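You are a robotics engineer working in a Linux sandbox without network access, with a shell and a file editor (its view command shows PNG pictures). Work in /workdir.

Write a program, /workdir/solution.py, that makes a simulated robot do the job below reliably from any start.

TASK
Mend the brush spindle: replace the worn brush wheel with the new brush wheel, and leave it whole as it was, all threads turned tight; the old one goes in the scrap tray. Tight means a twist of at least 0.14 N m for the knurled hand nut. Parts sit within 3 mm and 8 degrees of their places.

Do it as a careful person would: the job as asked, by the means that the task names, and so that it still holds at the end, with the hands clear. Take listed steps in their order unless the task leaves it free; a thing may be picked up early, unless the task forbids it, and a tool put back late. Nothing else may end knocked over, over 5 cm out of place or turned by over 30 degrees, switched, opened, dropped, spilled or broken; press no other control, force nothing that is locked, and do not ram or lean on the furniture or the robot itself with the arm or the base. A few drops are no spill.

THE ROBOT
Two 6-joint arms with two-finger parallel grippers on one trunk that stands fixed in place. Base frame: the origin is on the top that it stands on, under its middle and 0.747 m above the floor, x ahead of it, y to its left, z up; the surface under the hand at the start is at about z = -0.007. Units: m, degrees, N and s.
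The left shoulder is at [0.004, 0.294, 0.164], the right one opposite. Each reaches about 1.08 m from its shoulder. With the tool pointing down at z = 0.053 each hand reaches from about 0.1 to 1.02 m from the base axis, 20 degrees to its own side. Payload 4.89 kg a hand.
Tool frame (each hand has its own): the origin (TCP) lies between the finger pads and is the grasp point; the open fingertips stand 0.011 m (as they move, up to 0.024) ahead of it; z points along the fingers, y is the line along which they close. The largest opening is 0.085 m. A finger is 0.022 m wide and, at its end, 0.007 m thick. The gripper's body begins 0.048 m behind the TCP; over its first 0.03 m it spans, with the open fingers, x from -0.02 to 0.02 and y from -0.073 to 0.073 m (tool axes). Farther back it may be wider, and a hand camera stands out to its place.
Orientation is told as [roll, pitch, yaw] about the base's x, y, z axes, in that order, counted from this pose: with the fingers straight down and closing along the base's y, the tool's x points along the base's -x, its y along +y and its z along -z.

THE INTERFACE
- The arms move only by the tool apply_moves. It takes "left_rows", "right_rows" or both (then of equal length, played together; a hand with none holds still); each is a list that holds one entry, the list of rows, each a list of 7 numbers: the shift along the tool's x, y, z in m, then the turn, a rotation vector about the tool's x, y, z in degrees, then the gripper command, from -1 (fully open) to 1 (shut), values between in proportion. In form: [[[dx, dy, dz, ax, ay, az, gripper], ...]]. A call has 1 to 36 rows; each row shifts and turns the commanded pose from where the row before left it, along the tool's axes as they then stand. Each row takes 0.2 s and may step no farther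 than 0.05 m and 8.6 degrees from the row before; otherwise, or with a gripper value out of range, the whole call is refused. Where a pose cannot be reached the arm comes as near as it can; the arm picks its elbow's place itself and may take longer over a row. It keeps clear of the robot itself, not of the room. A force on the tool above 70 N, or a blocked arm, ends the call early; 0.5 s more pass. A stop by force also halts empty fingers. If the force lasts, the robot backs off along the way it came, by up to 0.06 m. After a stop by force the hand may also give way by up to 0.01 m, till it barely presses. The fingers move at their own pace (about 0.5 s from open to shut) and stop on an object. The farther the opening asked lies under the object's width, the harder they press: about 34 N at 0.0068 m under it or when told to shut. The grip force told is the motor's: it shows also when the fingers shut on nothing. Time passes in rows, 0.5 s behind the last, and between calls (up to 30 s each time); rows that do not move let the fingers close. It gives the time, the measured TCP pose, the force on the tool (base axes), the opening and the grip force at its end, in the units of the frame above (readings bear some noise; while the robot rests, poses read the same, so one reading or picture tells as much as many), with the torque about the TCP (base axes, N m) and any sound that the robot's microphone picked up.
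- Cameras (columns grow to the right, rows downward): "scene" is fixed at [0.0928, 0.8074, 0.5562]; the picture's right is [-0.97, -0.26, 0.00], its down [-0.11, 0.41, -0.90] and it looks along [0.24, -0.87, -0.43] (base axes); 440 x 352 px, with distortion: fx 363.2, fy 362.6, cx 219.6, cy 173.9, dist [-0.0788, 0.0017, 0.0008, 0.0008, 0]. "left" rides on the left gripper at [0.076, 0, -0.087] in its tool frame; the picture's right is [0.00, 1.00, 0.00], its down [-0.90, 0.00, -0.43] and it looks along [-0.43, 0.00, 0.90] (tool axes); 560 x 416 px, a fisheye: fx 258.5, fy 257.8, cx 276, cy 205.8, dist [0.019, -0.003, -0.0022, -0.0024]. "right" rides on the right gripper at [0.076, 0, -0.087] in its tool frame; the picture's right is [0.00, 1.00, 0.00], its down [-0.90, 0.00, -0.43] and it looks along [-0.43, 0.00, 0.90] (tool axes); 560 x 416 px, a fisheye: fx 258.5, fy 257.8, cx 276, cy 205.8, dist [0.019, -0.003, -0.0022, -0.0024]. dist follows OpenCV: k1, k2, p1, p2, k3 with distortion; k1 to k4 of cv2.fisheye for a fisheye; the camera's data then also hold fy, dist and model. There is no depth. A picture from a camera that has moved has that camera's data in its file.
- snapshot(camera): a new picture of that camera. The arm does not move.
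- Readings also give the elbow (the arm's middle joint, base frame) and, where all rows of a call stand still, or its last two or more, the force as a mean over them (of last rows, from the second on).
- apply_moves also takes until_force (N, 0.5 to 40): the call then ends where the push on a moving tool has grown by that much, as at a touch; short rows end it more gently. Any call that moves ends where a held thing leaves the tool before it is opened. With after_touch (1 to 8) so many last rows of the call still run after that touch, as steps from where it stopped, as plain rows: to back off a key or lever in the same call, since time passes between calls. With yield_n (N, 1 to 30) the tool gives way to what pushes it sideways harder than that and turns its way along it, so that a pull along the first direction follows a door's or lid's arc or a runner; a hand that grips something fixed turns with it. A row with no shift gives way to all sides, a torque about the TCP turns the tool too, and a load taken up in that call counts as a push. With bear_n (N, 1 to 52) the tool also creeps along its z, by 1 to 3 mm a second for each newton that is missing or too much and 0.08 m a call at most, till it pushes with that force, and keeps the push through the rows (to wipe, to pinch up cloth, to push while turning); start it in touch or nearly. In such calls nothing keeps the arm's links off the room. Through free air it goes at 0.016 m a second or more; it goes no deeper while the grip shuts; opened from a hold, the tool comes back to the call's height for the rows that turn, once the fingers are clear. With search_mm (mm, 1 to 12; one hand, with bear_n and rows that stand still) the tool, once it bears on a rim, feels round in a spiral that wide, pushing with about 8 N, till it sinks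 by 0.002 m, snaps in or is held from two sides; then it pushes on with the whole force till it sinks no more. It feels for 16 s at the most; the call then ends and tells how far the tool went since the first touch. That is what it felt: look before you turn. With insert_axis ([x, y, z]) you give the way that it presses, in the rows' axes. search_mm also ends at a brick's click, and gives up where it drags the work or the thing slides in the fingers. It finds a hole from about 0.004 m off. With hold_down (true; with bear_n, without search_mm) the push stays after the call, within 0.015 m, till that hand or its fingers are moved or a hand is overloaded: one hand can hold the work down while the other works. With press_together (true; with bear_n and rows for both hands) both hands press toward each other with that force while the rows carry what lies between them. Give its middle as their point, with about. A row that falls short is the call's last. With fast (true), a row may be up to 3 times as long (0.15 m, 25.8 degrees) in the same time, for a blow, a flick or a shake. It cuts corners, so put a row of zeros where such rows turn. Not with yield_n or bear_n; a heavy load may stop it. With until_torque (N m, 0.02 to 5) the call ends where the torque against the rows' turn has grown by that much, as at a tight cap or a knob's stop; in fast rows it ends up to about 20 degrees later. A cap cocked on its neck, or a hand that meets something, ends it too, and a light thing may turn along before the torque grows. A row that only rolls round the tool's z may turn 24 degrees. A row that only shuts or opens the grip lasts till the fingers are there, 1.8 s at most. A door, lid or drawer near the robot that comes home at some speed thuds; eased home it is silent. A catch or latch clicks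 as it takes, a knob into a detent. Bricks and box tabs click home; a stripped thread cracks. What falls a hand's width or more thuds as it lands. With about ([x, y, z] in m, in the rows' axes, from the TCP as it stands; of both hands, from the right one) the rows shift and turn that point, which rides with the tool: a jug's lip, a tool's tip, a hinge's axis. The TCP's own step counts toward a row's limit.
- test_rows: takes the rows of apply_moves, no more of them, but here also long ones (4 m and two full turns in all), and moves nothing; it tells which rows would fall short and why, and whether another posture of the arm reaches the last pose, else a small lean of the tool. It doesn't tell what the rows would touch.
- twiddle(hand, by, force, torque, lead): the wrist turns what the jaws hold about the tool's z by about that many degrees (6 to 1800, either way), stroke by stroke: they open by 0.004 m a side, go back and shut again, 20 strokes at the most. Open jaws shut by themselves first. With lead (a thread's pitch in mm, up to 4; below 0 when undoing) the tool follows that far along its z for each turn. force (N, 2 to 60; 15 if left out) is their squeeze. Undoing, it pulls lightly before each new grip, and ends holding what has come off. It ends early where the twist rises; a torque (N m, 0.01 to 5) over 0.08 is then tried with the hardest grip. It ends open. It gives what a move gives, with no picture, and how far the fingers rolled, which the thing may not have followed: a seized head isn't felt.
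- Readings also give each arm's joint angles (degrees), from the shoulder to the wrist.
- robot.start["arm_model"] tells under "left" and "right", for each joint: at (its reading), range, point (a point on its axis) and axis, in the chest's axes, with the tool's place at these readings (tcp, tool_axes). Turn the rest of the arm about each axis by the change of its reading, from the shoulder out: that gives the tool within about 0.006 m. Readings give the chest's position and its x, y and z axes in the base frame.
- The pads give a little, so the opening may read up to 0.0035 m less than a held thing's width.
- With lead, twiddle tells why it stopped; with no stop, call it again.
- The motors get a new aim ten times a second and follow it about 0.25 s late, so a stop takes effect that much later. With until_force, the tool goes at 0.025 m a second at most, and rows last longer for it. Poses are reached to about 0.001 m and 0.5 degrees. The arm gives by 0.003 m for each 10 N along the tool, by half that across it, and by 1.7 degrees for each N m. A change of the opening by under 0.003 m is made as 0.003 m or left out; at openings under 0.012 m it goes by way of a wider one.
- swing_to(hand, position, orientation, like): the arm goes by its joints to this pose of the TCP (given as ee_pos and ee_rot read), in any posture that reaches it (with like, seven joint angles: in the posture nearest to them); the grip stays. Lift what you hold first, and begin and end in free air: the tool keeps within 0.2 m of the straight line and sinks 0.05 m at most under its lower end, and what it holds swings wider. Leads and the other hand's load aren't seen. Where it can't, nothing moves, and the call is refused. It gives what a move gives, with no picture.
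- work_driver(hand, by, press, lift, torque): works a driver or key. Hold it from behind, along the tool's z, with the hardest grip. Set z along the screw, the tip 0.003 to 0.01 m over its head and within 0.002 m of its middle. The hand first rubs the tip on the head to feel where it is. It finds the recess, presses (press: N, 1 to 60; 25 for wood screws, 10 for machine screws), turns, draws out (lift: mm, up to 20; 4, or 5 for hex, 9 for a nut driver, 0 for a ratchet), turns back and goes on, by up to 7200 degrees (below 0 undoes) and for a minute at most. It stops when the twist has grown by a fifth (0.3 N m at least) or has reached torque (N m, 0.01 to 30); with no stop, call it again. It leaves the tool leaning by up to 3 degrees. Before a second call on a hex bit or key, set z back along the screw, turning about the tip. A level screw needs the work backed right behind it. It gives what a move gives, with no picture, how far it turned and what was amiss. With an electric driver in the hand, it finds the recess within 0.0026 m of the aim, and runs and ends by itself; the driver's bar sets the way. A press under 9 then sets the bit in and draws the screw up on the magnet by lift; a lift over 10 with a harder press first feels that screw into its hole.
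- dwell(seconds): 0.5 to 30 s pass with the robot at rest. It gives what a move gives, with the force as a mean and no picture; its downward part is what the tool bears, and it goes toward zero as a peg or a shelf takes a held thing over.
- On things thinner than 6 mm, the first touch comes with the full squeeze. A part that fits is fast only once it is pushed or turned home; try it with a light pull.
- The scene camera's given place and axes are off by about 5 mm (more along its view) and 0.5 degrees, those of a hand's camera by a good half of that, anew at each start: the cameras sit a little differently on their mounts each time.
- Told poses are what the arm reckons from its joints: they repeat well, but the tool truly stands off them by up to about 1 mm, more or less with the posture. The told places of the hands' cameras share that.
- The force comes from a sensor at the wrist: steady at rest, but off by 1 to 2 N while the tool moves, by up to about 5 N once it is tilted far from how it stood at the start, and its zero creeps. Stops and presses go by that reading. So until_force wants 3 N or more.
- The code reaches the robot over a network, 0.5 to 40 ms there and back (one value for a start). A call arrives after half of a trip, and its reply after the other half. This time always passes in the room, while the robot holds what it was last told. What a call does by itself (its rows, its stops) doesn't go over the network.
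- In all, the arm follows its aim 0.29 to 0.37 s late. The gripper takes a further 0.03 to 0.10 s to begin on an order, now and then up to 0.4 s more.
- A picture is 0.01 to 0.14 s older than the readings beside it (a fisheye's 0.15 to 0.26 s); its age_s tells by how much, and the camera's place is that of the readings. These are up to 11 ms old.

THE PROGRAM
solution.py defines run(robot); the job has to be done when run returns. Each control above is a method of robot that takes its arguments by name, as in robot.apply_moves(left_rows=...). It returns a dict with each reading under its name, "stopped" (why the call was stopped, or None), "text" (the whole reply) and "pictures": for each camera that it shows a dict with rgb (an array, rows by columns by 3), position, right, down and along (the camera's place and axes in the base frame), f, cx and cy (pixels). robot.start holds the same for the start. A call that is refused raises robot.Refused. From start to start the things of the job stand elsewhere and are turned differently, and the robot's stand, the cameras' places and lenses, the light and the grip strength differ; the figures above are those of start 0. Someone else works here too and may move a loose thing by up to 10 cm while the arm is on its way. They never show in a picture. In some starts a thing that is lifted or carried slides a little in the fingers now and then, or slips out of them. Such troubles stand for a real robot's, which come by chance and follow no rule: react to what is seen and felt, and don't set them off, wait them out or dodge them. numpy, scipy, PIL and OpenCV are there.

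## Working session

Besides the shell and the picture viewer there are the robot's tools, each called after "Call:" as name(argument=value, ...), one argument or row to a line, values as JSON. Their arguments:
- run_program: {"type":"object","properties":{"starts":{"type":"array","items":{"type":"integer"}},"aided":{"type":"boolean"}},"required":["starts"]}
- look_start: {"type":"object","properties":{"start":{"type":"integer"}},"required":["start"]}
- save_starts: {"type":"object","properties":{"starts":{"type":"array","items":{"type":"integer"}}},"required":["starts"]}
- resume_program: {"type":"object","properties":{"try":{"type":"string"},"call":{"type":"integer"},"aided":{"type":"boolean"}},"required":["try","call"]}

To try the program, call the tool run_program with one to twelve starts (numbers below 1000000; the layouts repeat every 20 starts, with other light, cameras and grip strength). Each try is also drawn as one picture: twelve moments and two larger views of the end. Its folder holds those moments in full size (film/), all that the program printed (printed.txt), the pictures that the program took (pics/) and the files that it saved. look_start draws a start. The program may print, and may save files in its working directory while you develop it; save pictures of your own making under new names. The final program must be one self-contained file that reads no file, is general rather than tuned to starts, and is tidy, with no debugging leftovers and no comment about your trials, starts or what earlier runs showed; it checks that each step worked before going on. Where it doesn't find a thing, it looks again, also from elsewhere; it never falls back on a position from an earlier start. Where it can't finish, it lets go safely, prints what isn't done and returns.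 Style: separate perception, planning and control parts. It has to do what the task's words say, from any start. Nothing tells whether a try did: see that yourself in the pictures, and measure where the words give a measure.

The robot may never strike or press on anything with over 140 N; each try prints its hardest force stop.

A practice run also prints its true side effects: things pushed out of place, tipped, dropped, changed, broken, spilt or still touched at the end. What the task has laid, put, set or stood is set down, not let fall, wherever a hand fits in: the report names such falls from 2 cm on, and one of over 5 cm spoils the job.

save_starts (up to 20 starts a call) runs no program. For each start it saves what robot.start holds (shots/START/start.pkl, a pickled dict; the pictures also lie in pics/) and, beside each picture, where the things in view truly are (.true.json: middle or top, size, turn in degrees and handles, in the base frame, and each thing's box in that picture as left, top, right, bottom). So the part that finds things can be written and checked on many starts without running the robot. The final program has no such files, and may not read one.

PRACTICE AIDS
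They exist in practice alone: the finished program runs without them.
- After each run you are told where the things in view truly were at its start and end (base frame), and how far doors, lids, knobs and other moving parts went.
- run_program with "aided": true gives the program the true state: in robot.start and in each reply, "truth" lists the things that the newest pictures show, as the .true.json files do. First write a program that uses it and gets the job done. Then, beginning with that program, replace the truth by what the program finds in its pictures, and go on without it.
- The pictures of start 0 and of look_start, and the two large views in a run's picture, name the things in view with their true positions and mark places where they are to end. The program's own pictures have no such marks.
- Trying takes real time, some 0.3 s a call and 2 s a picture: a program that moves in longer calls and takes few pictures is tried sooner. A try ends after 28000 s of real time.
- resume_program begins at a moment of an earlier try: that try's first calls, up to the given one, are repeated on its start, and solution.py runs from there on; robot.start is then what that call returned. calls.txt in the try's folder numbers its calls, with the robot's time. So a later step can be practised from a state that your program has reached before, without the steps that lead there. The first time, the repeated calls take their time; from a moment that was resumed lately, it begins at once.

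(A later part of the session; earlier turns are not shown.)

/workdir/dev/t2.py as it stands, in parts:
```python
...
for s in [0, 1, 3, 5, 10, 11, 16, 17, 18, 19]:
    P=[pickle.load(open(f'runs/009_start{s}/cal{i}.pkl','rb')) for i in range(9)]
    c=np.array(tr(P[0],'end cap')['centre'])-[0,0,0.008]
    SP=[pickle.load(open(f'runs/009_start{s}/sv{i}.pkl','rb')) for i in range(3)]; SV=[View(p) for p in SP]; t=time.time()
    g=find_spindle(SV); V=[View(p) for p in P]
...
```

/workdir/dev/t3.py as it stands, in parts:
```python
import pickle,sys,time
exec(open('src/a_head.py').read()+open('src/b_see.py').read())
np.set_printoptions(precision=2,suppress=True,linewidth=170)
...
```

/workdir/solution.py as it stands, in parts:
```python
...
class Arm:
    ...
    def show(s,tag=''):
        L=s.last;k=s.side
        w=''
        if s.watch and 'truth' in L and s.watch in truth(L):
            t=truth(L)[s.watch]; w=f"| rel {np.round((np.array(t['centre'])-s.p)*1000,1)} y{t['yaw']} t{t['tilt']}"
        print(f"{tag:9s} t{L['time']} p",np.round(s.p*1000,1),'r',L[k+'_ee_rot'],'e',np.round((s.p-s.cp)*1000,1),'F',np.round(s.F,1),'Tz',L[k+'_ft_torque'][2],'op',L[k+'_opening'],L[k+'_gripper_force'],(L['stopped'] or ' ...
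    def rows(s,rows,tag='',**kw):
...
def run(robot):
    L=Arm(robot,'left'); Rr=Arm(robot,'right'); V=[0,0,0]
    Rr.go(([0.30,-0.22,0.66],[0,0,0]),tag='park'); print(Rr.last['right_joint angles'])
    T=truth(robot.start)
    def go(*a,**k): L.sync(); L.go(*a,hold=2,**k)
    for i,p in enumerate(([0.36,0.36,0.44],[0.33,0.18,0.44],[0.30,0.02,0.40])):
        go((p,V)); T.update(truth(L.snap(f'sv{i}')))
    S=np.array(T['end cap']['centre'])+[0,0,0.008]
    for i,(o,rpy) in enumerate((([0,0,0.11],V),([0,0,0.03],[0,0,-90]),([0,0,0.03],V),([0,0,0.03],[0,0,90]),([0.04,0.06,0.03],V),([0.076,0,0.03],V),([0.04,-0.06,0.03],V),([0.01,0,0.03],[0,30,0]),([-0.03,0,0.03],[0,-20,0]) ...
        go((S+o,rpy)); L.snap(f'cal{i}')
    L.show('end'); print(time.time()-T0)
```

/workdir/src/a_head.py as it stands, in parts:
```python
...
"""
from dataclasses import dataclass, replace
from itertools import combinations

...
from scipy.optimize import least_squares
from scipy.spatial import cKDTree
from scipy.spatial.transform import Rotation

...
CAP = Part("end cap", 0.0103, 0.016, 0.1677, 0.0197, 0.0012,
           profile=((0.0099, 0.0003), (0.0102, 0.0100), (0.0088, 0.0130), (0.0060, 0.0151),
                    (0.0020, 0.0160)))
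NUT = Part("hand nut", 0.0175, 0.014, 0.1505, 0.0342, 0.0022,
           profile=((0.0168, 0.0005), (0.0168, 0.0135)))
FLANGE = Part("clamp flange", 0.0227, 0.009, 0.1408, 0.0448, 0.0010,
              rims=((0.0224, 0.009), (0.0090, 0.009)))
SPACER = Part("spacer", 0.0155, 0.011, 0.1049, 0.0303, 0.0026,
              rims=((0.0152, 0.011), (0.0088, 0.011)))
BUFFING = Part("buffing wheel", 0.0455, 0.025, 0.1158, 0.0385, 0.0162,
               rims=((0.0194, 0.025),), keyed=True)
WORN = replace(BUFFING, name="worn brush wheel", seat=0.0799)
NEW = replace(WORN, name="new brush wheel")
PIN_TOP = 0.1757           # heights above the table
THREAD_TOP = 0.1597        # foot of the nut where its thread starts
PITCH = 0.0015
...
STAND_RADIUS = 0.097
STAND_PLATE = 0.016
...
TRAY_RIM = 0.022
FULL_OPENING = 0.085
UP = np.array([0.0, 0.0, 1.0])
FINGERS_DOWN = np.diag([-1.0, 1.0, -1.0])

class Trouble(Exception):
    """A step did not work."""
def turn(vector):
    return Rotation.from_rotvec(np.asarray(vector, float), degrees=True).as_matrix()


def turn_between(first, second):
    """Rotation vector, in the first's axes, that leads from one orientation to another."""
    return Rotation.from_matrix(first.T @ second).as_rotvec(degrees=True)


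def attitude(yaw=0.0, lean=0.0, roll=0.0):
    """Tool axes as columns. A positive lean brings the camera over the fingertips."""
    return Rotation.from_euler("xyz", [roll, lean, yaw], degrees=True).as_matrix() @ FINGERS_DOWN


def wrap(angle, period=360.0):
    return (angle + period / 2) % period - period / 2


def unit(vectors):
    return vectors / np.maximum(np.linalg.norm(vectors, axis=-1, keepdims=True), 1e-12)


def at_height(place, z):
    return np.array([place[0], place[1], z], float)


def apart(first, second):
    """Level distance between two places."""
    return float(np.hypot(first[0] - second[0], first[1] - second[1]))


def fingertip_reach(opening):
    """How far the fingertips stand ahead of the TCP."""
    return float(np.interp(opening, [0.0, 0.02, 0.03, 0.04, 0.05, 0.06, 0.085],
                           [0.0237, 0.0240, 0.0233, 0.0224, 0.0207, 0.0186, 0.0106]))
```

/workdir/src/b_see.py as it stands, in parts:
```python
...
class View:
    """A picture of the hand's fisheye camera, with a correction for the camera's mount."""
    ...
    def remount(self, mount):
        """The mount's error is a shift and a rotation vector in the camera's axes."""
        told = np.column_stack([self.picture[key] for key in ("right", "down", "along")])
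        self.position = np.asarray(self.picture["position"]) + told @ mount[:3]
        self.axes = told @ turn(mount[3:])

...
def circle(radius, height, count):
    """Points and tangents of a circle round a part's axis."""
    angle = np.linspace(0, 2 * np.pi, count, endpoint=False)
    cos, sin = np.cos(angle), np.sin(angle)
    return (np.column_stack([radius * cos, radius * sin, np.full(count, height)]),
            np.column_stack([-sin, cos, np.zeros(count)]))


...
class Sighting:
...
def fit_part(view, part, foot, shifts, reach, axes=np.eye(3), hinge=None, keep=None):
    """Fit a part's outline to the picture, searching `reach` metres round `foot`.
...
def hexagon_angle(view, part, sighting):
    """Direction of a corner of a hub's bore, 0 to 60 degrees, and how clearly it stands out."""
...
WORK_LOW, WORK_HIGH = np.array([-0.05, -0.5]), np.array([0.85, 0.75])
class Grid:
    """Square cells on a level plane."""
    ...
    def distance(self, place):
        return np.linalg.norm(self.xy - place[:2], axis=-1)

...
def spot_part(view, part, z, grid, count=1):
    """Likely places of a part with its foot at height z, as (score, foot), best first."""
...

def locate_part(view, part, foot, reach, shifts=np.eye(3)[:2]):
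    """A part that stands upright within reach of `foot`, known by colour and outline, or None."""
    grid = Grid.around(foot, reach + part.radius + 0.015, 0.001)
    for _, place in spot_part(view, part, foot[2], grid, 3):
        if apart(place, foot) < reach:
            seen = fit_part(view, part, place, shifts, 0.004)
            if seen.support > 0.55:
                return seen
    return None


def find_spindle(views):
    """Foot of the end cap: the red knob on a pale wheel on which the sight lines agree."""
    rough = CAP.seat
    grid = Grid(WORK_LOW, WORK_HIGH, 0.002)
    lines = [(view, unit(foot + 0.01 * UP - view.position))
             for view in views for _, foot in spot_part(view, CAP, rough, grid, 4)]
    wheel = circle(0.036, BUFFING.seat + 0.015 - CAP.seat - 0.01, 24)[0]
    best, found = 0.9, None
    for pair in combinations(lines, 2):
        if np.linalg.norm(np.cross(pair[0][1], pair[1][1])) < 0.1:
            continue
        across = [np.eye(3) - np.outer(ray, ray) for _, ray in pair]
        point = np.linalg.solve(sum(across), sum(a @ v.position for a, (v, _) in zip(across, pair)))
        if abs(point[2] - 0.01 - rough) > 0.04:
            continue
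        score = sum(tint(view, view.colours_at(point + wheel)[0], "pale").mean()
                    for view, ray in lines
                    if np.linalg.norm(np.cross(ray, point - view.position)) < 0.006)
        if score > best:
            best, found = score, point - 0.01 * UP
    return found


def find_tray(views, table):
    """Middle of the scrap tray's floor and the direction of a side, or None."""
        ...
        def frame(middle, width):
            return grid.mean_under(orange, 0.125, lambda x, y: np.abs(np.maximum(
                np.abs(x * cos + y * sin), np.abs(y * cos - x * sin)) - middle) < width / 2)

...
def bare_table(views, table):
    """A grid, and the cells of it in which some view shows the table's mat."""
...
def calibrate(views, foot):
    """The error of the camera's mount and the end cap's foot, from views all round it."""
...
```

```bash
cd /workdir && cat > src/c_plan.py <<'E'
# =======================================================================================
# Planning
# =======================================================================================

SHOULDER = np.array([0.06, 0.42, 0.164])       # on the left arm's first axis
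WRIST_OFFSET = 0.134
ROLL_LIMIT = 165.0
RIGHT_PARK = np.array([0.30, -0.22, 0.66])
# The robot's own fixed parts as columns: x, y, radius and top.
BODY = ((0.06, 0.42, 0.075, 0.25), (0.02, 0.0, 0.08, 1.2),
        (0.06, -0.42, 0.075, 0.25), (0.025, -0.285, 0.075, 0.7))
WHEEL_LEAN = 30.0          # lets the pin pass the palm when a wheel goes far down the shaft
ROOMY = 0.03               # more clearance than this is of no further use


@dataclass(frozen=True)
class Pose:
    tcp: np.ndarray
    yaw: float = 0.0
    lean: float = 0.0

    @property
    def axes(self):
        return attitude(self.yaw, self.lean)

    def shifted(self, shift):
        return replace(self, tcp=self.tcp + shift)

    def at(self, z):
        return replace(self, tcp=at_height(self.tcp, z))

    def toward(self, other, share):
        return Pose(*(a + share * (b - a) for a, b in zip(astuple(self), astuple(other))))

    def wrist(self):
        """The wrist's three joints, the last one's angle, and their room from the upper arm."""
        axes = self.axes
        centre = self.tcp - 0.242 * axes[:, 2]
        out = centre - SHOULDER
        heading = (np.arctan2(out[1], out[0])
                   + np.arcsin(min(1.0, WRIST_OFFSET / apart(centre, SHOULDER))))
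        ahead = np.array([np.cos(heading), np.sin(heading), 0.0])
        side = np.cross(UP, ahead)
        link = unit(np.cross(axes[:, 2], side))
        middle = centre - 0.1 * link
        roll = np.degrees(np.arctan2(-link @ axes[:, 1], -link @ axes[:, 0]))
        room = min((point - SHOULDER) @ ahead for point in (middle, self.tcp)) - 0.125
        reach_left = 0.80 - np.linalg.norm(middle + 0.127 * side - SHOULDER)
        return np.array([centre, middle, middle + 0.127 * side]), roll, min(room, reach_left)

    def unwound(self):
        """The same pose with the yaw that keeps the last joint inside its range."""
        joints, roll, _ = self.wrist()
        side = joints[2] - joints[1]
        natural = roll + np.degrees(np.arctan2(-side[0], side[1]))
        return replace(self, yaw=natural + wrap(self.yaw - natural))

    def rolled_to(self, roll):
        """The upright pose at this place in which the last joint stands at the given angle."""
        upright = Pose(self.tcp).unwound()
        return replace(upright, yaw=upright.yaw + roll - upright.wrist()[1])

    def balls(self, opening):
        """The hand and wrist as balls: x, y, z and radius."""
        half = opening / 2
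        hand = np.array([(0, side * y, z, radius) for side in (-1, 1) for y, z, radius in
                         ((half + 0.004, 0.011, 0.012), (half + 0.011, -0.018, 0.018),
                          (0.046, -0.058, 0.028))]
                        + [(0, 0, -0.09, 0.04), (0, 0, -0.16, 0.045), (0.076, 0, -0.1, 0.028)])
        hand[:, :3] = self.tcp + hand[:, :3] @ self.axes.T
        return np.vstack([hand, np.column_stack([self.wrist()[0], np.full(3, 0.058)])])


@dataclass(frozen=True)
class Hold:
    """How a part sits between the fingers."""
    part: Part
    foot: np.ndarray       # in the tool's frame
    lean: float            # lean of the hand at which the part is upright
    corner: float = 0.0    # direction of a corner of its bore, counted from the hand's yaw

    @classmethod
    def planned(cls, part, lean=0.0):
        sin, cos = np.sin(np.radians(lean)), np.cos(np.radians(lean))
        tcp = np.array([0.0102 * sin, 0.0,
                        part.tips + fingertip_reach(part.width) * cos + 0.011 * abs(sin)])
        return cls(part, -attitude(0.0, lean).T @ tcp, lean)

    def pose(self, foot, yaw):
        """The hand's pose with the part upright at `foot`."""
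        return Pose(foot - attitude(yaw, self.lean) @ self.foot, yaw, self.lean)

    def foot_at(self, pose):
        return pose.tcp + pose.axes @ self.foot


class Bench:
    """What stands where, and the poses and ways that this leaves free."""

    def __init__(self, spindle):
        self.spindle = spindle                 # where its axis meets the table
        self.stack = [WORN, SPACER, BUFFING, FLANGE, NUT, CAP]
        self.loose = {}                        # feet of the parts that lie about
        self.tray = None
        self.clutter = np.empty((0, 4))
        self.bare = np.empty((0, 2))

    @property
    def table(self):
        return self.spindle[2]

    def seat(self, part):
        return self.spindle + part.seat * UP

    def map_clutter(self, grid, bare):
        """Whatever hides the mat and is no part of the job is taken to be steep and tall."""
        for x, y, radius, _ in self.things():
            bare = bare | (grid.distance(np.array([x, y])) < radius + 0.012)
        depth = ndimage.distance_transform_edt(~bare) * grid.step
        cells = np.dstack([grid.xy, np.full(depth.shape, 0.005),
                           self.table + np.minimum(0.27, 3.5 * depth)])[::3, ::3]
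        self.clutter = cells[~bare[::3, ::3]]
        self.bare = grid.xy[::4, ::4][bare[::4, ::4]]

    def things(self, ignored=()):
        """The things of the job as columns. "spindle", "tray" and parts can be ignored."""
        columns = [(*foot[:2], part.radius, foot[2] + part.height)
                   for part, foot in self.loose.items() if part not in ignored]
        if "spindle" not in ignored:
            tiers = [(STAND_RADIUS, STAND_PLATE), (WORN.radius, WORN.seat), (0.01, PIN_TOP)]
            tiers += [(part.radius, part.seat + part.height) for part in self.stack]
            columns += [(*self.spindle[:2], radius, self.table + top) for radius, top in tiers]
        if self.tray is not None and "tray" not in ignored:
            middle, yaw = self.tray
            offsets = [(x, y, 0.0) for x in (-0.05, 0.0, 0.05) for y in (-0.05, 0.0, 0.05)]
            columns += [(*(middle + turn(yaw * UP) @ offset)[:2], 0.028, self.table + TRAY_RIM)
                        for offset in offsets]
        return np.reshape(columns, (-1, 4))

    def clearance(self, pose, opening, hold=None, ignored=()):
        """Least distance of the hand, and of what it holds, from anything else."""
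        balls = pose.balls(opening)
        if hold is not None:
            rim = hold.foot_at(pose) + circle(hold.part.radius - 0.008, 0.008, 8)[0]
            balls = np.vstack([balls, np.column_stack([rim, np.full(8, 0.008)])])
        columns = np.vstack([BODY, self.clutter, self.things(ignored)])
        beside = cdist(balls[:, :2], columns[:, :2]) - columns[:, 2]
        above = balls[:, 2:3] - columns[:, 3]
        gaps = np.hypot(np.maximum(beside, 0), np.maximum(above, 0)) - balls[:, 3:]
        sunk = np.minimum(gaps.min(axis=1), 0.0).sum()
        return min(gaps.min() + sunk, pose.wrist()[2], ROOMY)

    def grips(self, hold, foot, liked, yaws=range(-180, 180, 15), ignored=()):
        """Poses that have a held part upright at `foot`, as (clearance, pose), best first."""
        poses = [hold.pose(foot, yaw).unwound() for yaw in yaws]
        rated = [(self.clearance(pose, hold.part.width + 0.02, None, (hold.part, *ignored)), pose)
                 for pose in poses if abs(pose.wrist()[1]) < ROLL_LIMIT - 15]
        return sorted(rated, key=lambda r: 4e-5 * abs(wrap(r[1].yaw - liked)) - r[0])

    def parking_places(self, hold, liked):
        """Poses for setting a part down with room all round, nearest to the spindle first."""
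        columns = np.vstack([BODY, self.clutter, self.things()])
        room = (cdist(self.bare, columns[:, :2]) - columns[:, 2]).min(axis=1) - hold.part.radius
        way = np.linalg.norm(self.bare - self.spindle[:2], axis=1)
        out = np.linalg.norm(self.bare - SHOULDER[:2], axis=1)
        fit = (room > 0.045) & (way > 0.15) & (out > 0.32) & (out < 0.72)
        for place in self.bare[fit][np.argsort(way[fit])]:
            clearance, pose = self.grips(hold, at_height(place, self.table), liked,
                                         liked + np.arange(0, 360, 45))[0]
            if clearance > 0.025:
                yield pose

    def route(self, start, goal, opening, hold=None):
        """Poses that lead up, across and down to the goal, as low as is clear of everything."""
        lowest = max(start.tcp[2], goal.tcp[2])
        middle = start.toward(goal, 0.5)
        away = unit(at_height(middle.tcp - SHOULDER, 0.0))
        wide = middle.shifted(away * max(0.0, 0.4 - apart(middle.tcp, SHOULDER)))
        detours = ([], [wide], [replace(start, tcp=wide.tcp), replace(goal, tcp=wide.tcp)])
        best, chosen = -np.inf, None
        for rise in np.arange(0.0, max(0.01, self.table + 0.36 - lowest), 0.03):
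            for detour in detours:
                stops = [pose.at(lowest + rise) for pose in (start, *detour, goal)]
                ends = min(stops[0].wrist()[2], stops[-1].wrist()[2], 0.012) - 0.001
                clearance = min(self.clearance(a.toward(b, share), opening, hold)
                                for a, b in zip(stops, stops[1:])
                                for share in np.linspace(0, 1, 3 + int(apart(a.tcp, b.tcp) / 0.025
                                                                       + abs(a.yaw - b.yaw) / 25)))
                if clearance >= ends:
                    return stops + [goal]
                if clearance > best + 0.002:
                    best, chosen = clearance, stops
        return chosen + [goal]


LOOKOUTS = ((0.36, 0.36, 0.44), (0.33, 0.18, 0.44), (0.30, 0.02, 0.40))
FURTHER_LOOKOUTS = ((0.48, -0.02, 0.36), (0.50, 0.20, 0.42), (0.48, 0.48, 0.42))
# Poses round the end cap's top from which the camera's mount is measured: shift, yaw, lean.
MOUNT_VIEWS = (((0.0, 0.0, 0.11), 0, 0), ((0.0, 0.0, 0.04), -90, 0), ((0.04, 0.06, 0.04), 0, 0),
               ((0.04, -0.06, 0.04), 0, 0), ((0.01, 0.0, 0.04), 0, 30), ((0.0, 0.0, 0.04), 90, 0),
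               ((0.0, 0.0, 0.04), 0, 0))


E
cat > src/d_hand.py <<'E'
# =======================================================================================
# Control: the hand
# =======================================================================================

MOST_ROWS = 36
ROW_TURN = 8.4
ROW_ROLL = 23.9


def grip_command(opening):
    return float(np.clip(1 - 2 * opening / FULL_OPENING, -1, 1))


class Hand:
    """One arm, moved by poses in the base frame."""

    def __init__(self, robot, side):
        self.robot, self.side = robot, side
        self.reply = robot.start
        self.command = grip_command(self.opening)
        self.mount = np.zeros(6)

    def read(self, name):
        return np.array(self.reply[f"{self.side}_{name}"], float)

    @property
    def opening(self):
        return float(self.read("opening"))

    @property
    def axes(self):
        return attitude(*self.read("ee_rot")[::-1])

    @property
    def pose(self):
        _, lean, yaw = self.read("ee_rot")
        joints = self.read("joint angles")
        natural = joints[-1] - joints[0]
        return Pose(self.read("ee_pos"), natural + wrap(yaw - natural), lean)

    def rows_through(self, poses, step=0.04, angle=ROW_TURN):
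        """Rows that lead from the measured pose through the given ones."""
        rows, last = [], self.pose
        tcp, axes = last.tcp, self.axes
        for pose in poses:
            swing = np.hypot(pose.yaw - last.yaw, pose.lean - last.lean)
            way = np.linalg.norm(pose.tcp - last.tcp)
            if way < 1e-4 and swing < 0.05 and pose is not poses[-1]:
                continue
            count = int(max(way / step, swing / (angle - 0.3))) + 1
            for index in range(1, count + 1):
                next_pose = last.toward(pose, index / count)
                vector = turn_between(axes, next_pose.axes)
                vector *= min(1.0, angle / max(np.linalg.norm(vector), 1e-9))
                rows.append([*(axes.T @ (next_pose.tcp - tcp)), *vector])
                tcp, axes = next_pose.tcp, axes @ turn(vector)
            last = pose
        return rows

    def _argument(self, rows):
        return {f"{self.side}_rows": [[[*map(float, row), self.command] for row in rows]]}

    def play(self, rows, **limits):
        """Run the rows; True if something stopped them."""
        for first in range(0, len(rows), MOST_ROWS):
            self.reply = self.robot.apply_moves(**self._argument(rows[first:first + MOST_ROWS]),
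                                                **limits)
            if self.reply["stopped"]:
                return True
        return False

    def can_follow(self, poses):
        rows = self.rows_through(poses, step=0.2, angle=45.0)
        return "fall short" not in self.robot.test_rows(**self._argument(rows))["text"]

    def move(self, *poses):
        """Go through free air."""
        if self.play(self.rows_through(poses)):
            raise Trouble(f"the arm was stopped ({self.reply['stopped']})")
        if np.linalg.norm(self.pose.tcp - poses[-1].tcp) > 0.012:
            raise Trouble("the arm fell short of its goal")

    def settle(self, pose):
        """Take out what error a long move has left."""
        for _ in range(3):
            if (apart(self.pose.tcp, pose.tcp) < 0.0003
                    and np.linalg.norm(turn_between(self.axes, pose.axes)) < 0.4):
                return
            self.move(pose)

    def feel(self, pose, force, step=0.005):
        """Go slowly toward a pose; True if a push of `force` was met on the way."""
        return self.play(self.rows_through([pose], step), until_force=force)

    def roll(self, angle, advance=0.0, **limits):
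        """Turn about the tool's axis, clockwise from above if positive; True if stopped."""
        count = int(abs(angle) / ROW_ROLL) + 1
        return self.play([[0, 0, advance / count, 0, 0, angle / count]] * count, **limits)

    def open(self, opening=FULL_OPENING):
        if self.command != grip_command(opening):
            self.command = grip_command(opening)
            self.play([[0] * 6])

    def shut_on(self, part):
        self.open(0.0)
        if not self.holds(part):
            raise Trouble(f"the fingers did not close on the {part.name}")

    def holds(self, part):
        return self.command == 1.0 and abs(self.opening - part.width) < 0.003

    def rest(self):
        self.reply = self.robot.dwell(seconds=0.5)

    def look(self):
        """A picture, taken once the arm has come to rest."""
        self.rest()
        return View(self.robot.snapshot(camera=self.side)["pictures"][self.side], self.mount)


E
cat > src/e_job.py <<'E'
# =======================================================================================
# Control: the job
# =======================================================================================

ATTEMPTS = 5
HOVER = 0.05
ABOVE_PIN = PIN_TOP + 0.014
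STROKE = 2 * ROLL_LIMIT
TIGHT = 0.30               # N m; the task asks for 0.14


class Job:
    def __init__(self, robot):
        self.robot = robot
        self.hand = Hand(robot, "left")
        self.bench = None
        self.hold = None
        self.shaft_corner = 0.0
        self.work_yaw = {}     # for each lean, the yaw at which the hand works on the spindle

    def steps(self):
        yield "find the spindle, the tray and the new wheel", self.survey
        for part in (CAP, NUT, FLANGE, BUFFING, SPACER):
            yield f"take off the {part.name}", partial(self.strip, part)
        yield "lay the worn brush wheel in the scrap tray", self.scrap
        for part in (NEW, SPACER, BUFFING, FLANGE):
            yield f"fit the {part.name}", partial(self.fit, part)
        yield "screw the hand nut tight", self.fit_nut
        yield "press the end cap on", self.fit_cap

    # ----- getting about and finding things -----

    def travel(self, goal):
        hand = self.hand
        hand.move(*self.bench.route(hand.pose, goal, hand.opening, self.hold))
        if self.hold and not hand.holds(self.hold.part):
            raise Trouble(f"the {self.hold.part.name} slipped in the fingers")

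    def first_reachable(self, poses):
        hand = self.hand
        for pose in islice(poses, 10):
            way = self.bench.route(hand.pose, pose.shifted(HOVER * UP), hand.opening, self.hold)
            if hand.can_follow(way + [pose]):
                return pose
        raise Trouble("no pose was within the arm's reach")

    def views_from(self, lookouts):
        self.hand.open()
        views = []
        for place in lookouts:
            goal = Pose(np.array(place))
            if self.bench:
                self.travel(goal)
            else:
                self.hand.move(self.hand.pose.at(goal.tcp[2]), goal)
            views.append(self.hand.look())
        return views

    def survey(self):
        right = Hand(self.robot, "right")
        right.move(Pose(RIGHT_PARK))
        views = self.views_from(LOOKOUTS)
        cap = find_spindle(views)
        if cap is None:
            views += self.views_from(FURTHER_LOOKOUTS)
            cap = find_spindle(views)
        if cap is None:
            raise Trouble("the spindle was not found")
        top = at_height(cap, max(cap[2], CAP.seat - 0.005) + CAP.height)
        close_views = []
        for shift, yaw, lean in MOUNT_VIEWS:
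            self.hand.play(self.hand.rows_through([Pose(top + shift, yaw, lean)]))
            close_views.append(self.hand.look())
        self.hand.mount, cap = calibrate(close_views + views, cap)
        for view in views:
            view.remount(self.hand.mount)
        bench = Bench(cap - CAP.seat * UP)
        bench.tray = find_tray(views, bench.table)
        wheels = likely_places(views, NEW, bench.table)
        if wheels:
            bench.loose[NEW] = wheels[0]
        bench.map_clutter(*bare_table(views, bench.table))
        self.bench = bench

    def check_spindle(self):
        """See the topmost part on the spindle from above, and follow the stand if it moved."""
        bench, part = self.bench, self.bench.stack[-1]
        view = self.hand.look()
        seen = fit_part(view, part, bench.seat(part), LEVEL, 0.004)
        note("spindle", part, seen, bench.seat(part))
        return view, seen

    def find(self, part):
        """Look all over the table for a part and note its place."""
        bench = self.bench
        bench.loose.pop(part, None)
        for lookouts in (LOOKOUTS, FURTHER_LOOKOUTS):
            for foot in likely_places(self.views_from(lookouts), part, bench.table):
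                if all(apart(foot, place) > other.radius for other, place in bench.loose.items()):
                    bench.loose[part] = foot
                    return
        raise Trouble(f"the {part.name} was not found")

    def measure_hold(self):
        """See how the part sits in the fingers now."""
        hand, hold = self.hand, self.hold
        view = hand.look()
        pose = hand.pose
        foot = pose.tcp + hand.axes @ hold.foot
        seen = fit_part(view, hold.part, foot, turn(pose.yaw * UP).T[:1], 0.004)
        note("hold", hold.part, seen, foot)

    # ----- handling loose parts -----

    def pick_up(self, part, lean):
        hand, bench = self.hand, self.bench
        hold = Hold.planned(part, lean)
        hand.open()
        for _ in range(4):
            if part not in bench.loose:
                self.find(part)
            foot = bench.loose[part]
            liked = self.work_yaw.get(lean, 0.0)
            pose = self.first_reachable(pose for _, pose in bench.grips(hold, foot, liked))
            self.travel(pose.shifted(HOVER * UP))
            view = hand.look()
            seen = locate_part(view, part, foot, 0.02) or locate_part(view, part, foot, 0.12)
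            if seen is None:
                del bench.loose[part]
                continue
            note("table", part, seen, foot)
            bench.loose[part] = seen.foot
            if apart(seen.foot, foot) < 0.008:
                break
        else:
            raise Trouble(f"the {part.name} was not found")
        if part.keyed:
            hold = replace(hold, corner=hexagon_angle(view, part, seen)[0] - pose.yaw)
        pose = hold.pose(seen.foot, pose.yaw)
        hand.open(part.width + 0.02)
        hand.move(pose.shifted(0.03 * UP))
        if hand.feel(pose, 5) and hand.pose.tcp[2] > pose.tcp[2] + 0.002:
            raise Trouble(f"the fingers met something above the {part.name}")
        hand.settle(pose)
        self.close_on(hold, seen.foot)
        del bench.loose[part]

    def close_on(self, hold, foot):
        hand = self.hand
        hand.shut_on(hold.part)
        offset = hand.axes.T @ (foot - hand.pose.tcp)
        self.hold = replace(hold, foot=offset * [1, 0, 1])
        self.measure_hold()

    def let_go(self, rise):
        hand = self.hand
        hand.open(self.hold.part.width + 0.018)
        self.hold = None
        hand.move(hand.pose.shifted(rise * UP))

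    def set_down(self, pose):
        hand, hold = self.hand, self.hold
        self.travel(pose.shifted(0.03 * UP))
        if not (hand.feel(pose.shifted(0.006 * UP), 4)
                or hand.feel(pose.shifted(-0.008 * UP), 3.5, step=0.002)):
            raise Trouble(f"the {hold.part.name} did not come to stand")
        if not hand.holds(hold.part):
            raise Trouble(f"the {hold.part.name} slipped out of the fingers")
        note("set", hold.part, Sighting(hand.pose.tcp, None, 0), pose.tcp)
        if hand.pose.tcp[2] > pose.tcp[2] + 0.01:
            raise Trouble(f"something is under the {hold.part.name}")
        self.bench.loose[hold.part] = hold.foot_at(pose)
        self.let_go(HOVER)

    def park(self):
        self.set_down(self.first_reachable(self.bench.parking_places(self.hold, self.hand.pose.yaw)))

    # ----- taking the stack apart -----

    def take_off(self, part, lean=0.0):
        hand, bench = self.hand, self.bench
        hold = Hold.planned(part, lean)
        if lean not in self.work_yaw:
            grips = bench.grips(Hold.planned(WORN, lean), bench.seat(WORN), 0.0, ignored=["spindle"])
            self.work_yaw[lean] = self.first_reachable(pose for _, pose in grips).yaw
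        yaw = self.work_yaw[lean]
        hand.open()
        self.travel(hold.pose(bench.seat(part), yaw).at(bench.table + PIN_TOP + 0.04))
        if part.keyed:
            hand.move(hold.pose(bench.seat(part), yaw).shifted(0.03 * UP))
        view, seen = self.check_spindle()
        if part.keyed:
            self.shaft_corner = hexagon_angle(view, part, seen)[0]
        pose = hold.pose(bench.seat(part), yaw)
        hand.open(part.width + 0.018)
        if part is NUT:
            pose = pose.rolled_to(-ROLL_LIMIT)
            hand.roll(hand.pose.yaw - pose.yaw)
        if hand.feel(pose, 5) and hand.pose.tcp[2] > pose.tcp[2] + 0.002:
            raise Trouble(f"the fingers met something above the {part.name}")
        hand.settle(pose)
        self.close_on(hold, bench.seat(part))
        if part is NUT:
            self.unscrew()
        if part is CAP and hand.feel(hand.pose.shifted(0.02 * UP), 40, step=0.003):
            hand.play(hand.rows_through([hand.pose.shifted(0.02 * UP)], step=0.002))
        if hand.feel(self.hold.pose(bench.spindle + ABOVE_PIN * UP, hand.pose.yaw), 12):
            raise Trouble(f"the {part.name} did not come off the shaft")
        if not hand.holds(part):
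            raise Trouble(f"the {part.name} slipped out of the fingers")
        bench.stack.remove(part)
        if part is NUT:
            hand.roll(hand.pose.yaw - yaw)

    def regrip_nut(self, roll):
        """Open, roll the last joint to the given angle and take the nut again."""
        hand = self.hand
        pose = Pose(at_height(self.bench.spindle, hand.pose.tcp[2])).rolled_to(roll)
        hand.open(NUT.width + 0.012)
        hand.roll(hand.pose.yaw - pose.yaw)
        hand.settle(pose)
        hand.shut_on(NUT)
        self.hold = replace(self.hold, foot=self.hold.foot * [0, 0, 1])

    def resists_pull(self):
        """Whether what is held stays where it is under a light pull."""
        return self.hand.feel(self.hand.pose.shifted(0.004 * UP), 4, step=0.001)

    def unscrew(self):
        hand = self.hand
        for stroke in range(12):
            if stroke:
                self.regrip_nut(-ROLL_LIMIT)
            if hand.roll(-STROKE, -PITCH * STROKE / 360):
                raise Trouble("the hand nut did not turn")
            if stroke >= 4 and not self.resists_pull():
                return
        raise Trouble("the hand nut did not come off its thread")

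    def strip(self, part):
        if part in self.bench.stack:
            self.take_off(part)
            self.park()

    def scrap(self):
        bench = self.bench
        if WORN in bench.stack:
            self.take_off(WORN, WHEEL_LEAN)
        else:
            self.pick_up(WORN, WHEEL_LEAN)
        grips = bench.grips(self.hold, bench.tray[0], self.hand.pose.yaw, ignored=["tray"])
        self.set_down(self.first_reachable(pose for _, pose in grips))
        self.hand.open()
        self.hand.move(self.hand.pose.at(bench.table + 0.2))
        self.hand.look()

    # ----- building it up again -----

    def lower_on_shaft(self, yaw, depth):
        """Thread the held part over the pin and down till its foot rests at `depth`."""
        hand, bench, part = self.hand, self.bench, self.hold.part
        above = self.hold.pose(bench.spindle + (PIN_TOP + 0.005) * UP, yaw)
        hand.move(above)
        hand.settle(above)
        self.measure_hold()
        for shift, twist in NUDGES:
            def pose(height):
                foot = bench.spindle + turn(yaw * UP) @ (*shift, height)
                return self.hold.pose(foot, yaw + twist * part.keyed)

            def height():
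                return self.hold.foot_at(hand.pose)[2] - bench.table

            hand.settle(pose(height()))
            stages = [(SHAFT_TOP + 0.004, 0.005), (SHAFT_TOP - 0.008, 0.002), (depth + 0.004, 0.005)]
            stages = [s for s in stages if depth + 0.003 < s[0] < height()] + [(depth - 0.005, 0.002)]
            for goal, step in stages:
                if hand.feel(pose(goal), 5, step):
                    break
                hand.settle(pose(goal))
            note("lower", part, Sighting(self.hold.foot_at(hand.pose), None, 0), bench.spindle + depth * UP)
            if not hand.holds(part):
                raise Trouble(f"the {part.name} slipped out of the fingers")
            if abs(height() - depth) < 0.0025:
                return
            hand.move(pose(height() + 0.005))
            self.measure_hold()
        raise Trouble(f"the {part.name} did not go down the shaft")

    def bring(self, part, lean=0.0):
        """Fetch a part to above the pin; gives the yaw at which it fits the shaft."""
        bench = self.bench
        self.pick_up(part, lean)
        yaw = self.work_yaw[lean]
        if part.keyed:
            yaws = self.shaft_corner - self.hold.corner + np.arange(0, 360, 60)
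            grips = bench.grips(self.hold, bench.seat(part), yaw, yaws, ["spindle"])
            yaw = self.first_reachable(pose for _, pose in grips).yaw
        self.travel(self.hold.pose(bench.spindle + ABOVE_PIN * UP, yaw))
        return yaw

    def leave_on_spindle(self):
        self.bench.stack.append(self.hold.part)
        self.let_go(self.bench.table + PIN_TOP + 0.05 - self.hand.pose.tcp[2])

    def fit(self, part):
        self.lower_on_shaft(self.bring(part, WHEEL_LEAN if part is NEW else 0.0), part.seat)
        self.leave_on_spindle()

    def fit_nut(self):
        hand = self.hand
        self.bring(NUT)
        yaw = hand.pose.rolled_to(ROLL_LIMIT).yaw
        hand.roll(hand.pose.yaw - yaw)
        self.lower_on_shaft(yaw, THREAD_TOP)
        for stroke in range(12):
            if stroke:
                self.regrip_nut(ROLL_LIMIT)
            if hand.roll(STROKE, PITCH * STROKE / 360, until_torque=0.09) and self.tighten():
                break
            if stroke == 0 and not self.resists_pull():
                raise Trouble("the hand nut did not take its thread")
        else:
            raise Trouble("the hand nut did not come tight")
        note("nut", NUT, Sighting(self.hold.foot_at(hand.pose), None, 0), self.bench.seat(NUT))
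        self.leave_on_spindle()

    def tighten(self):
        """Turn on in small steps as far as the wrist can; True once the twist is reached."""
        hand = self.hand
        while hand.read("joint angles")[-1] > -ROLL_LIMIT:
            hand.roll(4.0 if hand.read("ft_torque")[2] < 0.6 * TIGHT else 2.0)
            if hand.read("ft_torque")[2] > TIGHT:
                hand.rest()
                if hand.read("ft_torque")[2] > 0.9 * TIGHT:
                    return True
        return False

    def fit_cap(self):
        hand = self.hand
        self.lower_on_shaft(self.bring(CAP), CAP.seat + 0.002)
        hand.feel(hand.pose.shifted(-0.018 * UP), 35, step=0.002)
        note("cap " + str(hand.reply.get("heard")), CAP, Sighting(self.hold.foot_at(hand.pose), None, 0), self.bench.seat(CAP))
        if not self.resists_pull():
            raise Trouble("the end cap did not snap on")
        hand.feel(hand.pose.shifted(-0.008 * UP), 10, step=0.002)
        self.leave_on_spindle()
        hand.move(hand.pose.shifted(0.1 * UP))


NUDGES = (((0, 0), 0), ((0.001, 0), 0), ((-0.001, 0), 0), ((0, 0), 12), ((0, 0), -12),
          ((0, 0.001), 0), ((0, -0.001), 0), ((0, 0), 24), ((0, 0), -24))


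def run(robot):
    job = Job(robot)
    for name, step in job.steps():
        log("STEP", name)
        step()
E
cat > src/z_dev.py <<'E'


import pickle, time, traceback, sys
_T0 = time.time()
_LOG = open("log.txt", "w")
_STATE = {"truth": {}, "n": 0, "snap": 0, "t": 0}
def log(*a):
    print(*a, file=_LOG, flush=True)
def _f(x, k=1, d=1):
    return "[" + " ".join(f"{v*k:.{d}f}" for v in np.ravel(x)) + "]"
_NAMES = {"end cap": "end cap", "hand nut": "knurled hand nut", "spacer": "brass spacer"}
def note(tag, part, seen, expected):
    t = _STATE["truth"].get(_NAMES.get(part.name, part.name))
    err = "" if t is None else f"vs truth {_f(seen.foot + part.height / 2 * UP - t['centre'], 1000)} tilt {t['tilt']} yaw {t['yaw']}"
    log("NOTE", tag, part.name, f"snap {_STATE['snap'] - 1}", _f(seen.foot - expected, 1000), f"sup {seen.support:.2f}", err)
class Proxy:
    def __init__(s, r):
        s.r = r; s.start = r.start; s.Refused = r.Refused; s.last = r.start
    def __getattr__(s, name):
        def call(**kw):
            who = ">".join(f.name for f in traceback.extract_stack()[-6:-1] if f.name not in ("run", "play", "<module>", "_run"))
            out = getattr(s.r, name)(**kw)
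            _STATE["n"] += 1
            if "truth" in out:
                _STATE["truth"] = {t["name"]: t for t in out["truth"]}
            if name == "snapshot":
                pic = dict(out["pictures"][kw["camera"]]); L = s.last
                pic.update(ee_pos=L["left_ee_pos"], ee_rot=L["left_ee_rot"], opening=L["left_opening"], truth=out.get("truth"), who=who, mount=_STATE["job"].hand.mount, hold=_STATE["job"].hold and astuple(_STATE["job"].hold), spindle=_STATE["job"].bench and _STATE["job"].bench.spindle)
                pickle.dump(pic, open(f"s{_STATE['snap']:03d}.pkl", "wb")); log(_STATE["n"], "SNAP", _STATE["snap"], who); _STATE["snap"] += 1
            elif name == "test_rows":
                log(_STATE["n"], "TEST", out["text"][:150].replace("\n", " "))
            else:
                s.last = L = out
                extra = {a: b for a, b in L.items() if not a.startswith(("left", "right", "chest", "stopped")) and a not in ("text", "pictures", "truth", "time", "arm_model")}
                hold = _STATE["job"].hold; w = ""
                t = hold and _STATE["truth"].get(_NAMES.get(hold.part.name, hold.part.name))
                if t:
                    R = attitude(*L["left_ee_rot"][::-1]); H = turn(L["left_ee_rot"][2] * UP)
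                    w = f"| in hand {_f(H.T @ (np.array(t['centre']) - hold.part.height / 2 * UP - L['left_ee_pos'] - R @ hold.foot), 1000)} t{t['tilt']}"
                log(_STATE["n"], f"t{L['time']}", who[-38:], _f(L["left_ee_pos"], 1000), _f(L["left_ee_rot"]), "F", _f(L.get("left_mean force", L["left_wrist_force"])), "Tz", L["left_ft_torque"][2], "op", L["left_opening"], L["left_gripper_force"], ("STOP " + L["stopped"][:130]) if L["stopped"] else "", extra or "", w)
            return out
        return call
_run = run
_init = Job.__init__
def _init2(self, robot):
    _STATE["job"] = self; _init(self, robot)
Job.__init__ = _init2
def run(robot):
    p = Proxy(robot)
    try:
        _run(p)
    except Exception as e:
        log(traceback.format_exc()); print("FAILED", repr(e)[:200])
        if isinstance(e, Trouble):
            _STATE["job"].hand.look()
    print(f"robot {p.last['time']} s, real {time.time() - _T0:.0f} s, calls {_STATE['n']}")
E
python3 - <<'E'
s=open('src/a_head.py').read()
s=s.replace("from dataclasses import dataclass, replace\nfrom itertools import combinations","from dataclasses import astuple, dataclass, replace\nfrom functools import partial\nfrom itertools import combinations, islice")
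s=s.replace("from scipy.spatial import cKDTree\n","from scipy.spatial.distance import cdist\n")
s=s.replace("THREAD_TOP = 0.1597 ","SHAFT_TOP = 0.144          # where the hexagonal shaft ends\nTHREAD_TOP = 0.1597 ")
s=s.replace("FINGERS_DOWN =","LEVEL = np.eye(3)[:2]\nFINGERS_DOWN =")
open('src/a_head.py','w').write(s)
s=open('src/b_see.py').read()
s=s.replace("shifts=np.eye(3)[:2]","shifts=LEVEL")
s=s.replace('''def find_spindle(views):''','''def likely_places(views, part, table):
    """Places on the table where the views agree that a part lies, best first."""
    grid = Grid(WORK_LOW, WORK_HIGH, 0.0025)
    spots = [spot for view in views for spot in spot_part(view, part, table, grid, 5)]
    votes = [(sum(score for score, other in spots if apart(foot, other) < 0.012), foot)
             for _, foot in spots]
    return [foot for vote, foot in sorted(votes, key=lambda v: -v[0]) if vote > 0.6]


def find_spindle(views):''')
open('src/b_see.py','w').write(s)
E
cat > dev/build.sh <<'E'
cd /workdir; cat src/a_head.py src/b_see.py src/c_plan.py src/d_hand.py src/e_job.py src/z_dev.py > solution.py; python3 -m pyflakes solution.py 2>/dev/null; python3 -c "compile(open('solution.py').read(),'s','exec')"
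E
sh dev/build.sh; grep -h "fall short\|reach" runs/005_start0/printed.txt | cut -c1-400 | head -3
cat > dev/t4.py <<'E'
import pickle,sys,time
exec(open('src/a_head.py').read()+open('src/b_see.py').read()+open('src/c_plan.py').read())
np.set_printoptions(precision=3,suppress=True,linewidth=170)
print(Pose(np.array([0.4656, 0.0918, 0.4003]),0.1,0).wrist())
for s in [0, 1, 3, 5, 10, 11, 16, 17, 18, 19]:
    V=[View(pickle.load(open(f'runs/009_start{s}/cal{i}.pkl','rb'))) for i in range(9)]
    SV=[View(pickle.load(open(f'runs/009_start{s}/sv{i}.pkl','rb'))) for i in range(3)]
    m,cap=calibrate(V+SV,find_spindle(SV))
    for v in SV: v.remount(m)
    b=Bench(cap-CAP.seat*UP); b.tray=find_tray(SV,b.table); b.loose[NEW]=likely_places(SV,NEW,b.table)[0]; b.map_clutter(*bare_table(SV,b.table))
    t=time.time(); f=lambda g:(round(g[0],3),round(g[1].yaw))
    o=[f(b.grips(Hold.planned(WORN,l),b.seat(WORN),0,ignored=['spindle'])[0]) for l in (0,30)]
    for p in (CAP,NUT,FLANGE,BUFFING,SPACER):
        h=Hold.planned(p); b.stack.remove(p); ps=next(b.parking_places(h,o[0][1])); 
        r=b.route(h.pose(b.spindle+0.19*UP,o[0][1]),ps.shifted(.03*UP),p.width,h)
        b.loose[p]=h.foot_at(ps); o.append((round(apart(ps.tcp,b.spindle),2),round(ps.yaw),len(r),round(r[0].tcp[2],2)))
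    h=Hold.planned(NEW,30); o.append(f(b.grips(h,b.tray[0],o[1][1],ignored=['tray'])[0])); g=b.grips(h,b.loose[NEW],o[1][1])[0]; o.append(f(g))
    r=b.route(g[1],h.pose(b.spindle+0.19*UP,o[1][1]),.04,h); o.append((len(r),round(r[0].tcp[2],2)))
    print(s,b.spindle,str(o).replace('np.float64',''),len(b.clutter),round(time.time()-t,1))
E
python3 dev/t4.py
```

```text
(array([[0.466, 0.092, 0.642],
       [0.374, 0.133, 0.642],
       [0.426, 0.249, 0.642]]), np.float64(24.196971028357165), np.float64(0.17370934321303533))
0 [ 0.351 -0.023 -0.008] [(0.03, 0), (0.03, 0), (0.15, -45, 3, (0.21)), (0.16, 0, 3, (0.21)), (0.17, -90, 3, (0.2)), (0.32, 0, 3, (0.22)), (0.2, 45, 3, (0.21)), (0.03, 0), (0.03, 0), (3, (0.22))] 2334 0.3
1 [ 0.43   0.059 -0.003] [(0.03, 0), (0.03, 0), (0.15, 0, 3, (0.21)), (0.16, 0, 3, (0.21)), (0.17, -45, 3, (0.21)), (0.24, -45, 3, (0.23)), (0.2, -45, 3, (0.21)), (0.03, -30), (0.03, 0), (3, (0.23))] 1863 0.2
3 [ 0.253  0.073 -0.006] [(0.03, 0), (0.03, 0), (0.15, 90, 3, (0.21)), (0.16, -45, 3, (0.21)), (0.17, 0, 3, (0.21)), (0.25, 0, 3, (0.22)), (0.19, 45, 3, (0.21)), (0.03, 0), (0.03, 0), (3, (0.22))] 1972 0.2
5 [ 0.234  0.122 -0.009] [(0.03, 0), (0.03, 0), (0.15, 0, 3, (0.21)), (0.21, 45, 3, (0.21)), (0.23, 0, 3, (0.2)), (0.31, 0, 3, (0.22)), (0.16, 45, 3, (0.21)), (0.03, 0), (0.03, -30), (3, (0.22))] 2299 0.2
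10 [ 0.452  0.096 -0.008] [(0.03, 0), (0.03, 0), (0.16, 0, 3, (0.21)), (0.16, 90, 3, (0.21)), (0.17, -45, 3, (0.2)), (0.27, 0, 3, (0.22)), (0.16, 0, 3, (0.21)), (0.03, 0), (0.03, 0), (3, (0.22))] 1767 0.2
11 [ 0.232  0.207 -0.002] [((0.013), 0), (0.03, 0), (0.16, -135, 3, (0.21)), (0.16, 0, 3, (0.21)), (0.22, 45, 3, (0.21)), (0.27, 0, 3, (0.23)), (0.22, 45, 3, (0.21)), (0.03, 0), (0.03, 30), (3, (0.23))] 1817 0.2
16 [ 0.355  0.083 -0.005] [(0.03, 0), (0.03, 0), (0.15, 0, 3, (0.21)), (0.16, 45, 3, (0.21)), (0.17, -45, 3, (0.21)), (0.3, 0, 3, (0.22)), (0.16, -45, 3, (0.21)), (0.03, 0), (0.03, 0), (3, (0.23))] 1673 0.2
17 [ 0.377  0.262 -0.01 ] [(0.03, 0), (0.03, 0), (0.16, 45, 3, (0.21)), (0.16, 0, 3, (0.21)), (0.24, -45, 3, (0.2)), (0.3, 0, 3, (0.22)), (0.17, 0, 3, (0.21)), (0.03, 0), (0.03, 0), (3, (0.22))] 1897 0.2
18 [ 0.338  0.157 -0.008] [(0.03, 0), (0.03, 0), (0.15, -45, 3, (0.21)), (0.16, -90, 3, (0.21)), (0.17, 0, 3, (0.2)), (0.27, 0, 3, (0.22)), (0.16, 0, 3, (0.21)), (0.03, 0), (0.03, 0), (3, (0.22))] 1709 0.2
19 [ 0.443  0.301 -0.003] [(0.03, 0), (0.03, 0), (0.15, 45, 3, (0.21)), (0.16, 45, 3, (0.21)), (0.17, 90, 3, (0.21)), (0.23, 0, 3, (0.23)), (0.16, -90, 3, (0.21)), (0.03, 0), (0.03, 0), (3, (0.23))] 1770 0.2
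```

Call:
run_program(
  starts=[1,11],
  aided=true,
)

```text
start 1: the program ran to its end; ended at 565 s after 425 calls; force stops 0; side effects: bs nut is still touched; bs cap is still touched; picture: runs/010_start1/film.png
truly, at the start (base frame, m): spindle stand middle [0.43, 0.059, 0.085], turned -142.0 degrees; black brush wheel middle [0.43, 0.059, 0.053], turned -142.0 degrees; new brush wheel middle [0.227, 0.304, 0.01], turned -107.0 degrees; buffing wheel middle [0.43, 0.059, 0.125], turned -142.0 degrees; clamp flange middle [0.43, 0.059, 0.142], turned -142.0 degrees; knurled hand nut middle [0.43, 0.059, 0.155], turned -142.0 degrees; end cap middle [0.43, 0.059, 0.173], turned -142.0 degrees; worn brush wheel middle [0.43, 0.059, 0.089], turned -142.0 degrees; scrap tray inside top [0.469, -0.144, 0.001], turned -67.0 degrees; leaflet middle [0.65, 0.148, 0.13], turned -74.0 degrees
truly, at the end (base frame, m): spindle stand middle [0.43, 0.059, 0.085], turned -142.0 degrees; black brush wheel middle [0.43, 0.059, 0.053], turned -143.0 degrees; new brush wheel middle [0.43, 0.059, 0.089], turned -84.0 degrees; buffing wheel middle [0.43, 0.059, 0.125], turned -149.0 degrees; clamp flange middle [0.43, 0.059, 0.142], turned -157.0 degrees; knurled hand nut middle [0.43, 0.059, 0.155], turned 2.0 degrees; end cap middle [0.43, 0.059, 0.173], turned -156.0 degrees; worn brush wheel middle [0.468, -0.142, 0.014], turned -171.0 degrees; scrap tray inside top [0.469, -0.144, 0.001], turned -67.0 degrees; leaflet middle [0.65, 0.148, 0.13], turned -74.0 degrees; scrap tray middle [0.469, -0.144, 0.008], turned -67.0 degrees
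FAILED Trouble('the end cap did not snap on')
robot 565.0 s, real 660 s, calls 425

start 11: the program ran to its end; ended at 570 s after 421 calls; force stops 0; side effects: bs nut is still touched; bs cap is still touched; picture: runs/010_start11/film.png
truly, at the start (base frame, m): spindle stand middle [0.232, 0.207, 0.087], turned -73.0 degrees; black brush wheel middle [0.232, 0.207, 0.056], turned -73.0 degrees; new brush wheel middle [0.449, 0.143, 0.012], turned -115.0 degrees; buffing wheel middle [0.232, 0.207, 0.127], turned -73.0 degrees; clamp flange middle [0.232, 0.207, 0.144], turned -73.0 degrees; knurled hand nut middle [0.232, 0.207, 0.157], turned -73.0 degrees; end cap middle [0.232, 0.207, 0.175], turned -73.0 degrees; worn brush wheel middle [0.232, 0.207, 0.091], turned -73.0 degrees; scrap tray inside top [0.187, -0.012, 0.003], turned -128.0 degrees; leaflet middle [0.645, 0.017, 0.132], turned -99.0 degrees
truly, at the end (base frame, m): spindle stand middle [0.232, 0.207, 0.087], turned -73.0 degrees; black brush wheel middle [0.232, 0.207, 0.056], turned -73.0 degrees; new brush wheel middle [0.232, 0.207, 0.091], turned -136.0 degrees; buffing wheel middle [0.232, 0.207, 0.127], turned -80.0 degrees; clamp flange middle [0.231, 0.208, 0.144], turned -58.0 degrees; knurled hand nut middle [0.232, 0.207, 0.157], turned 72.0 degrees; end cap middle [0.232, 0.207, 0.175], turned 158.0 degrees; worn brush wheel middle [0.19, -0.01, 0.016], turned -73.0 degrees; scrap tray inside top [0.187, -0.012, 0.003], turned -128.0 degrees; scrap tray middle [0.187, -0.012, 0.01], turned -128.0 degrees
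FAILED Trouble('the end cap did not snap on')
robot 570.3 s, real 660 s, calls 421
```

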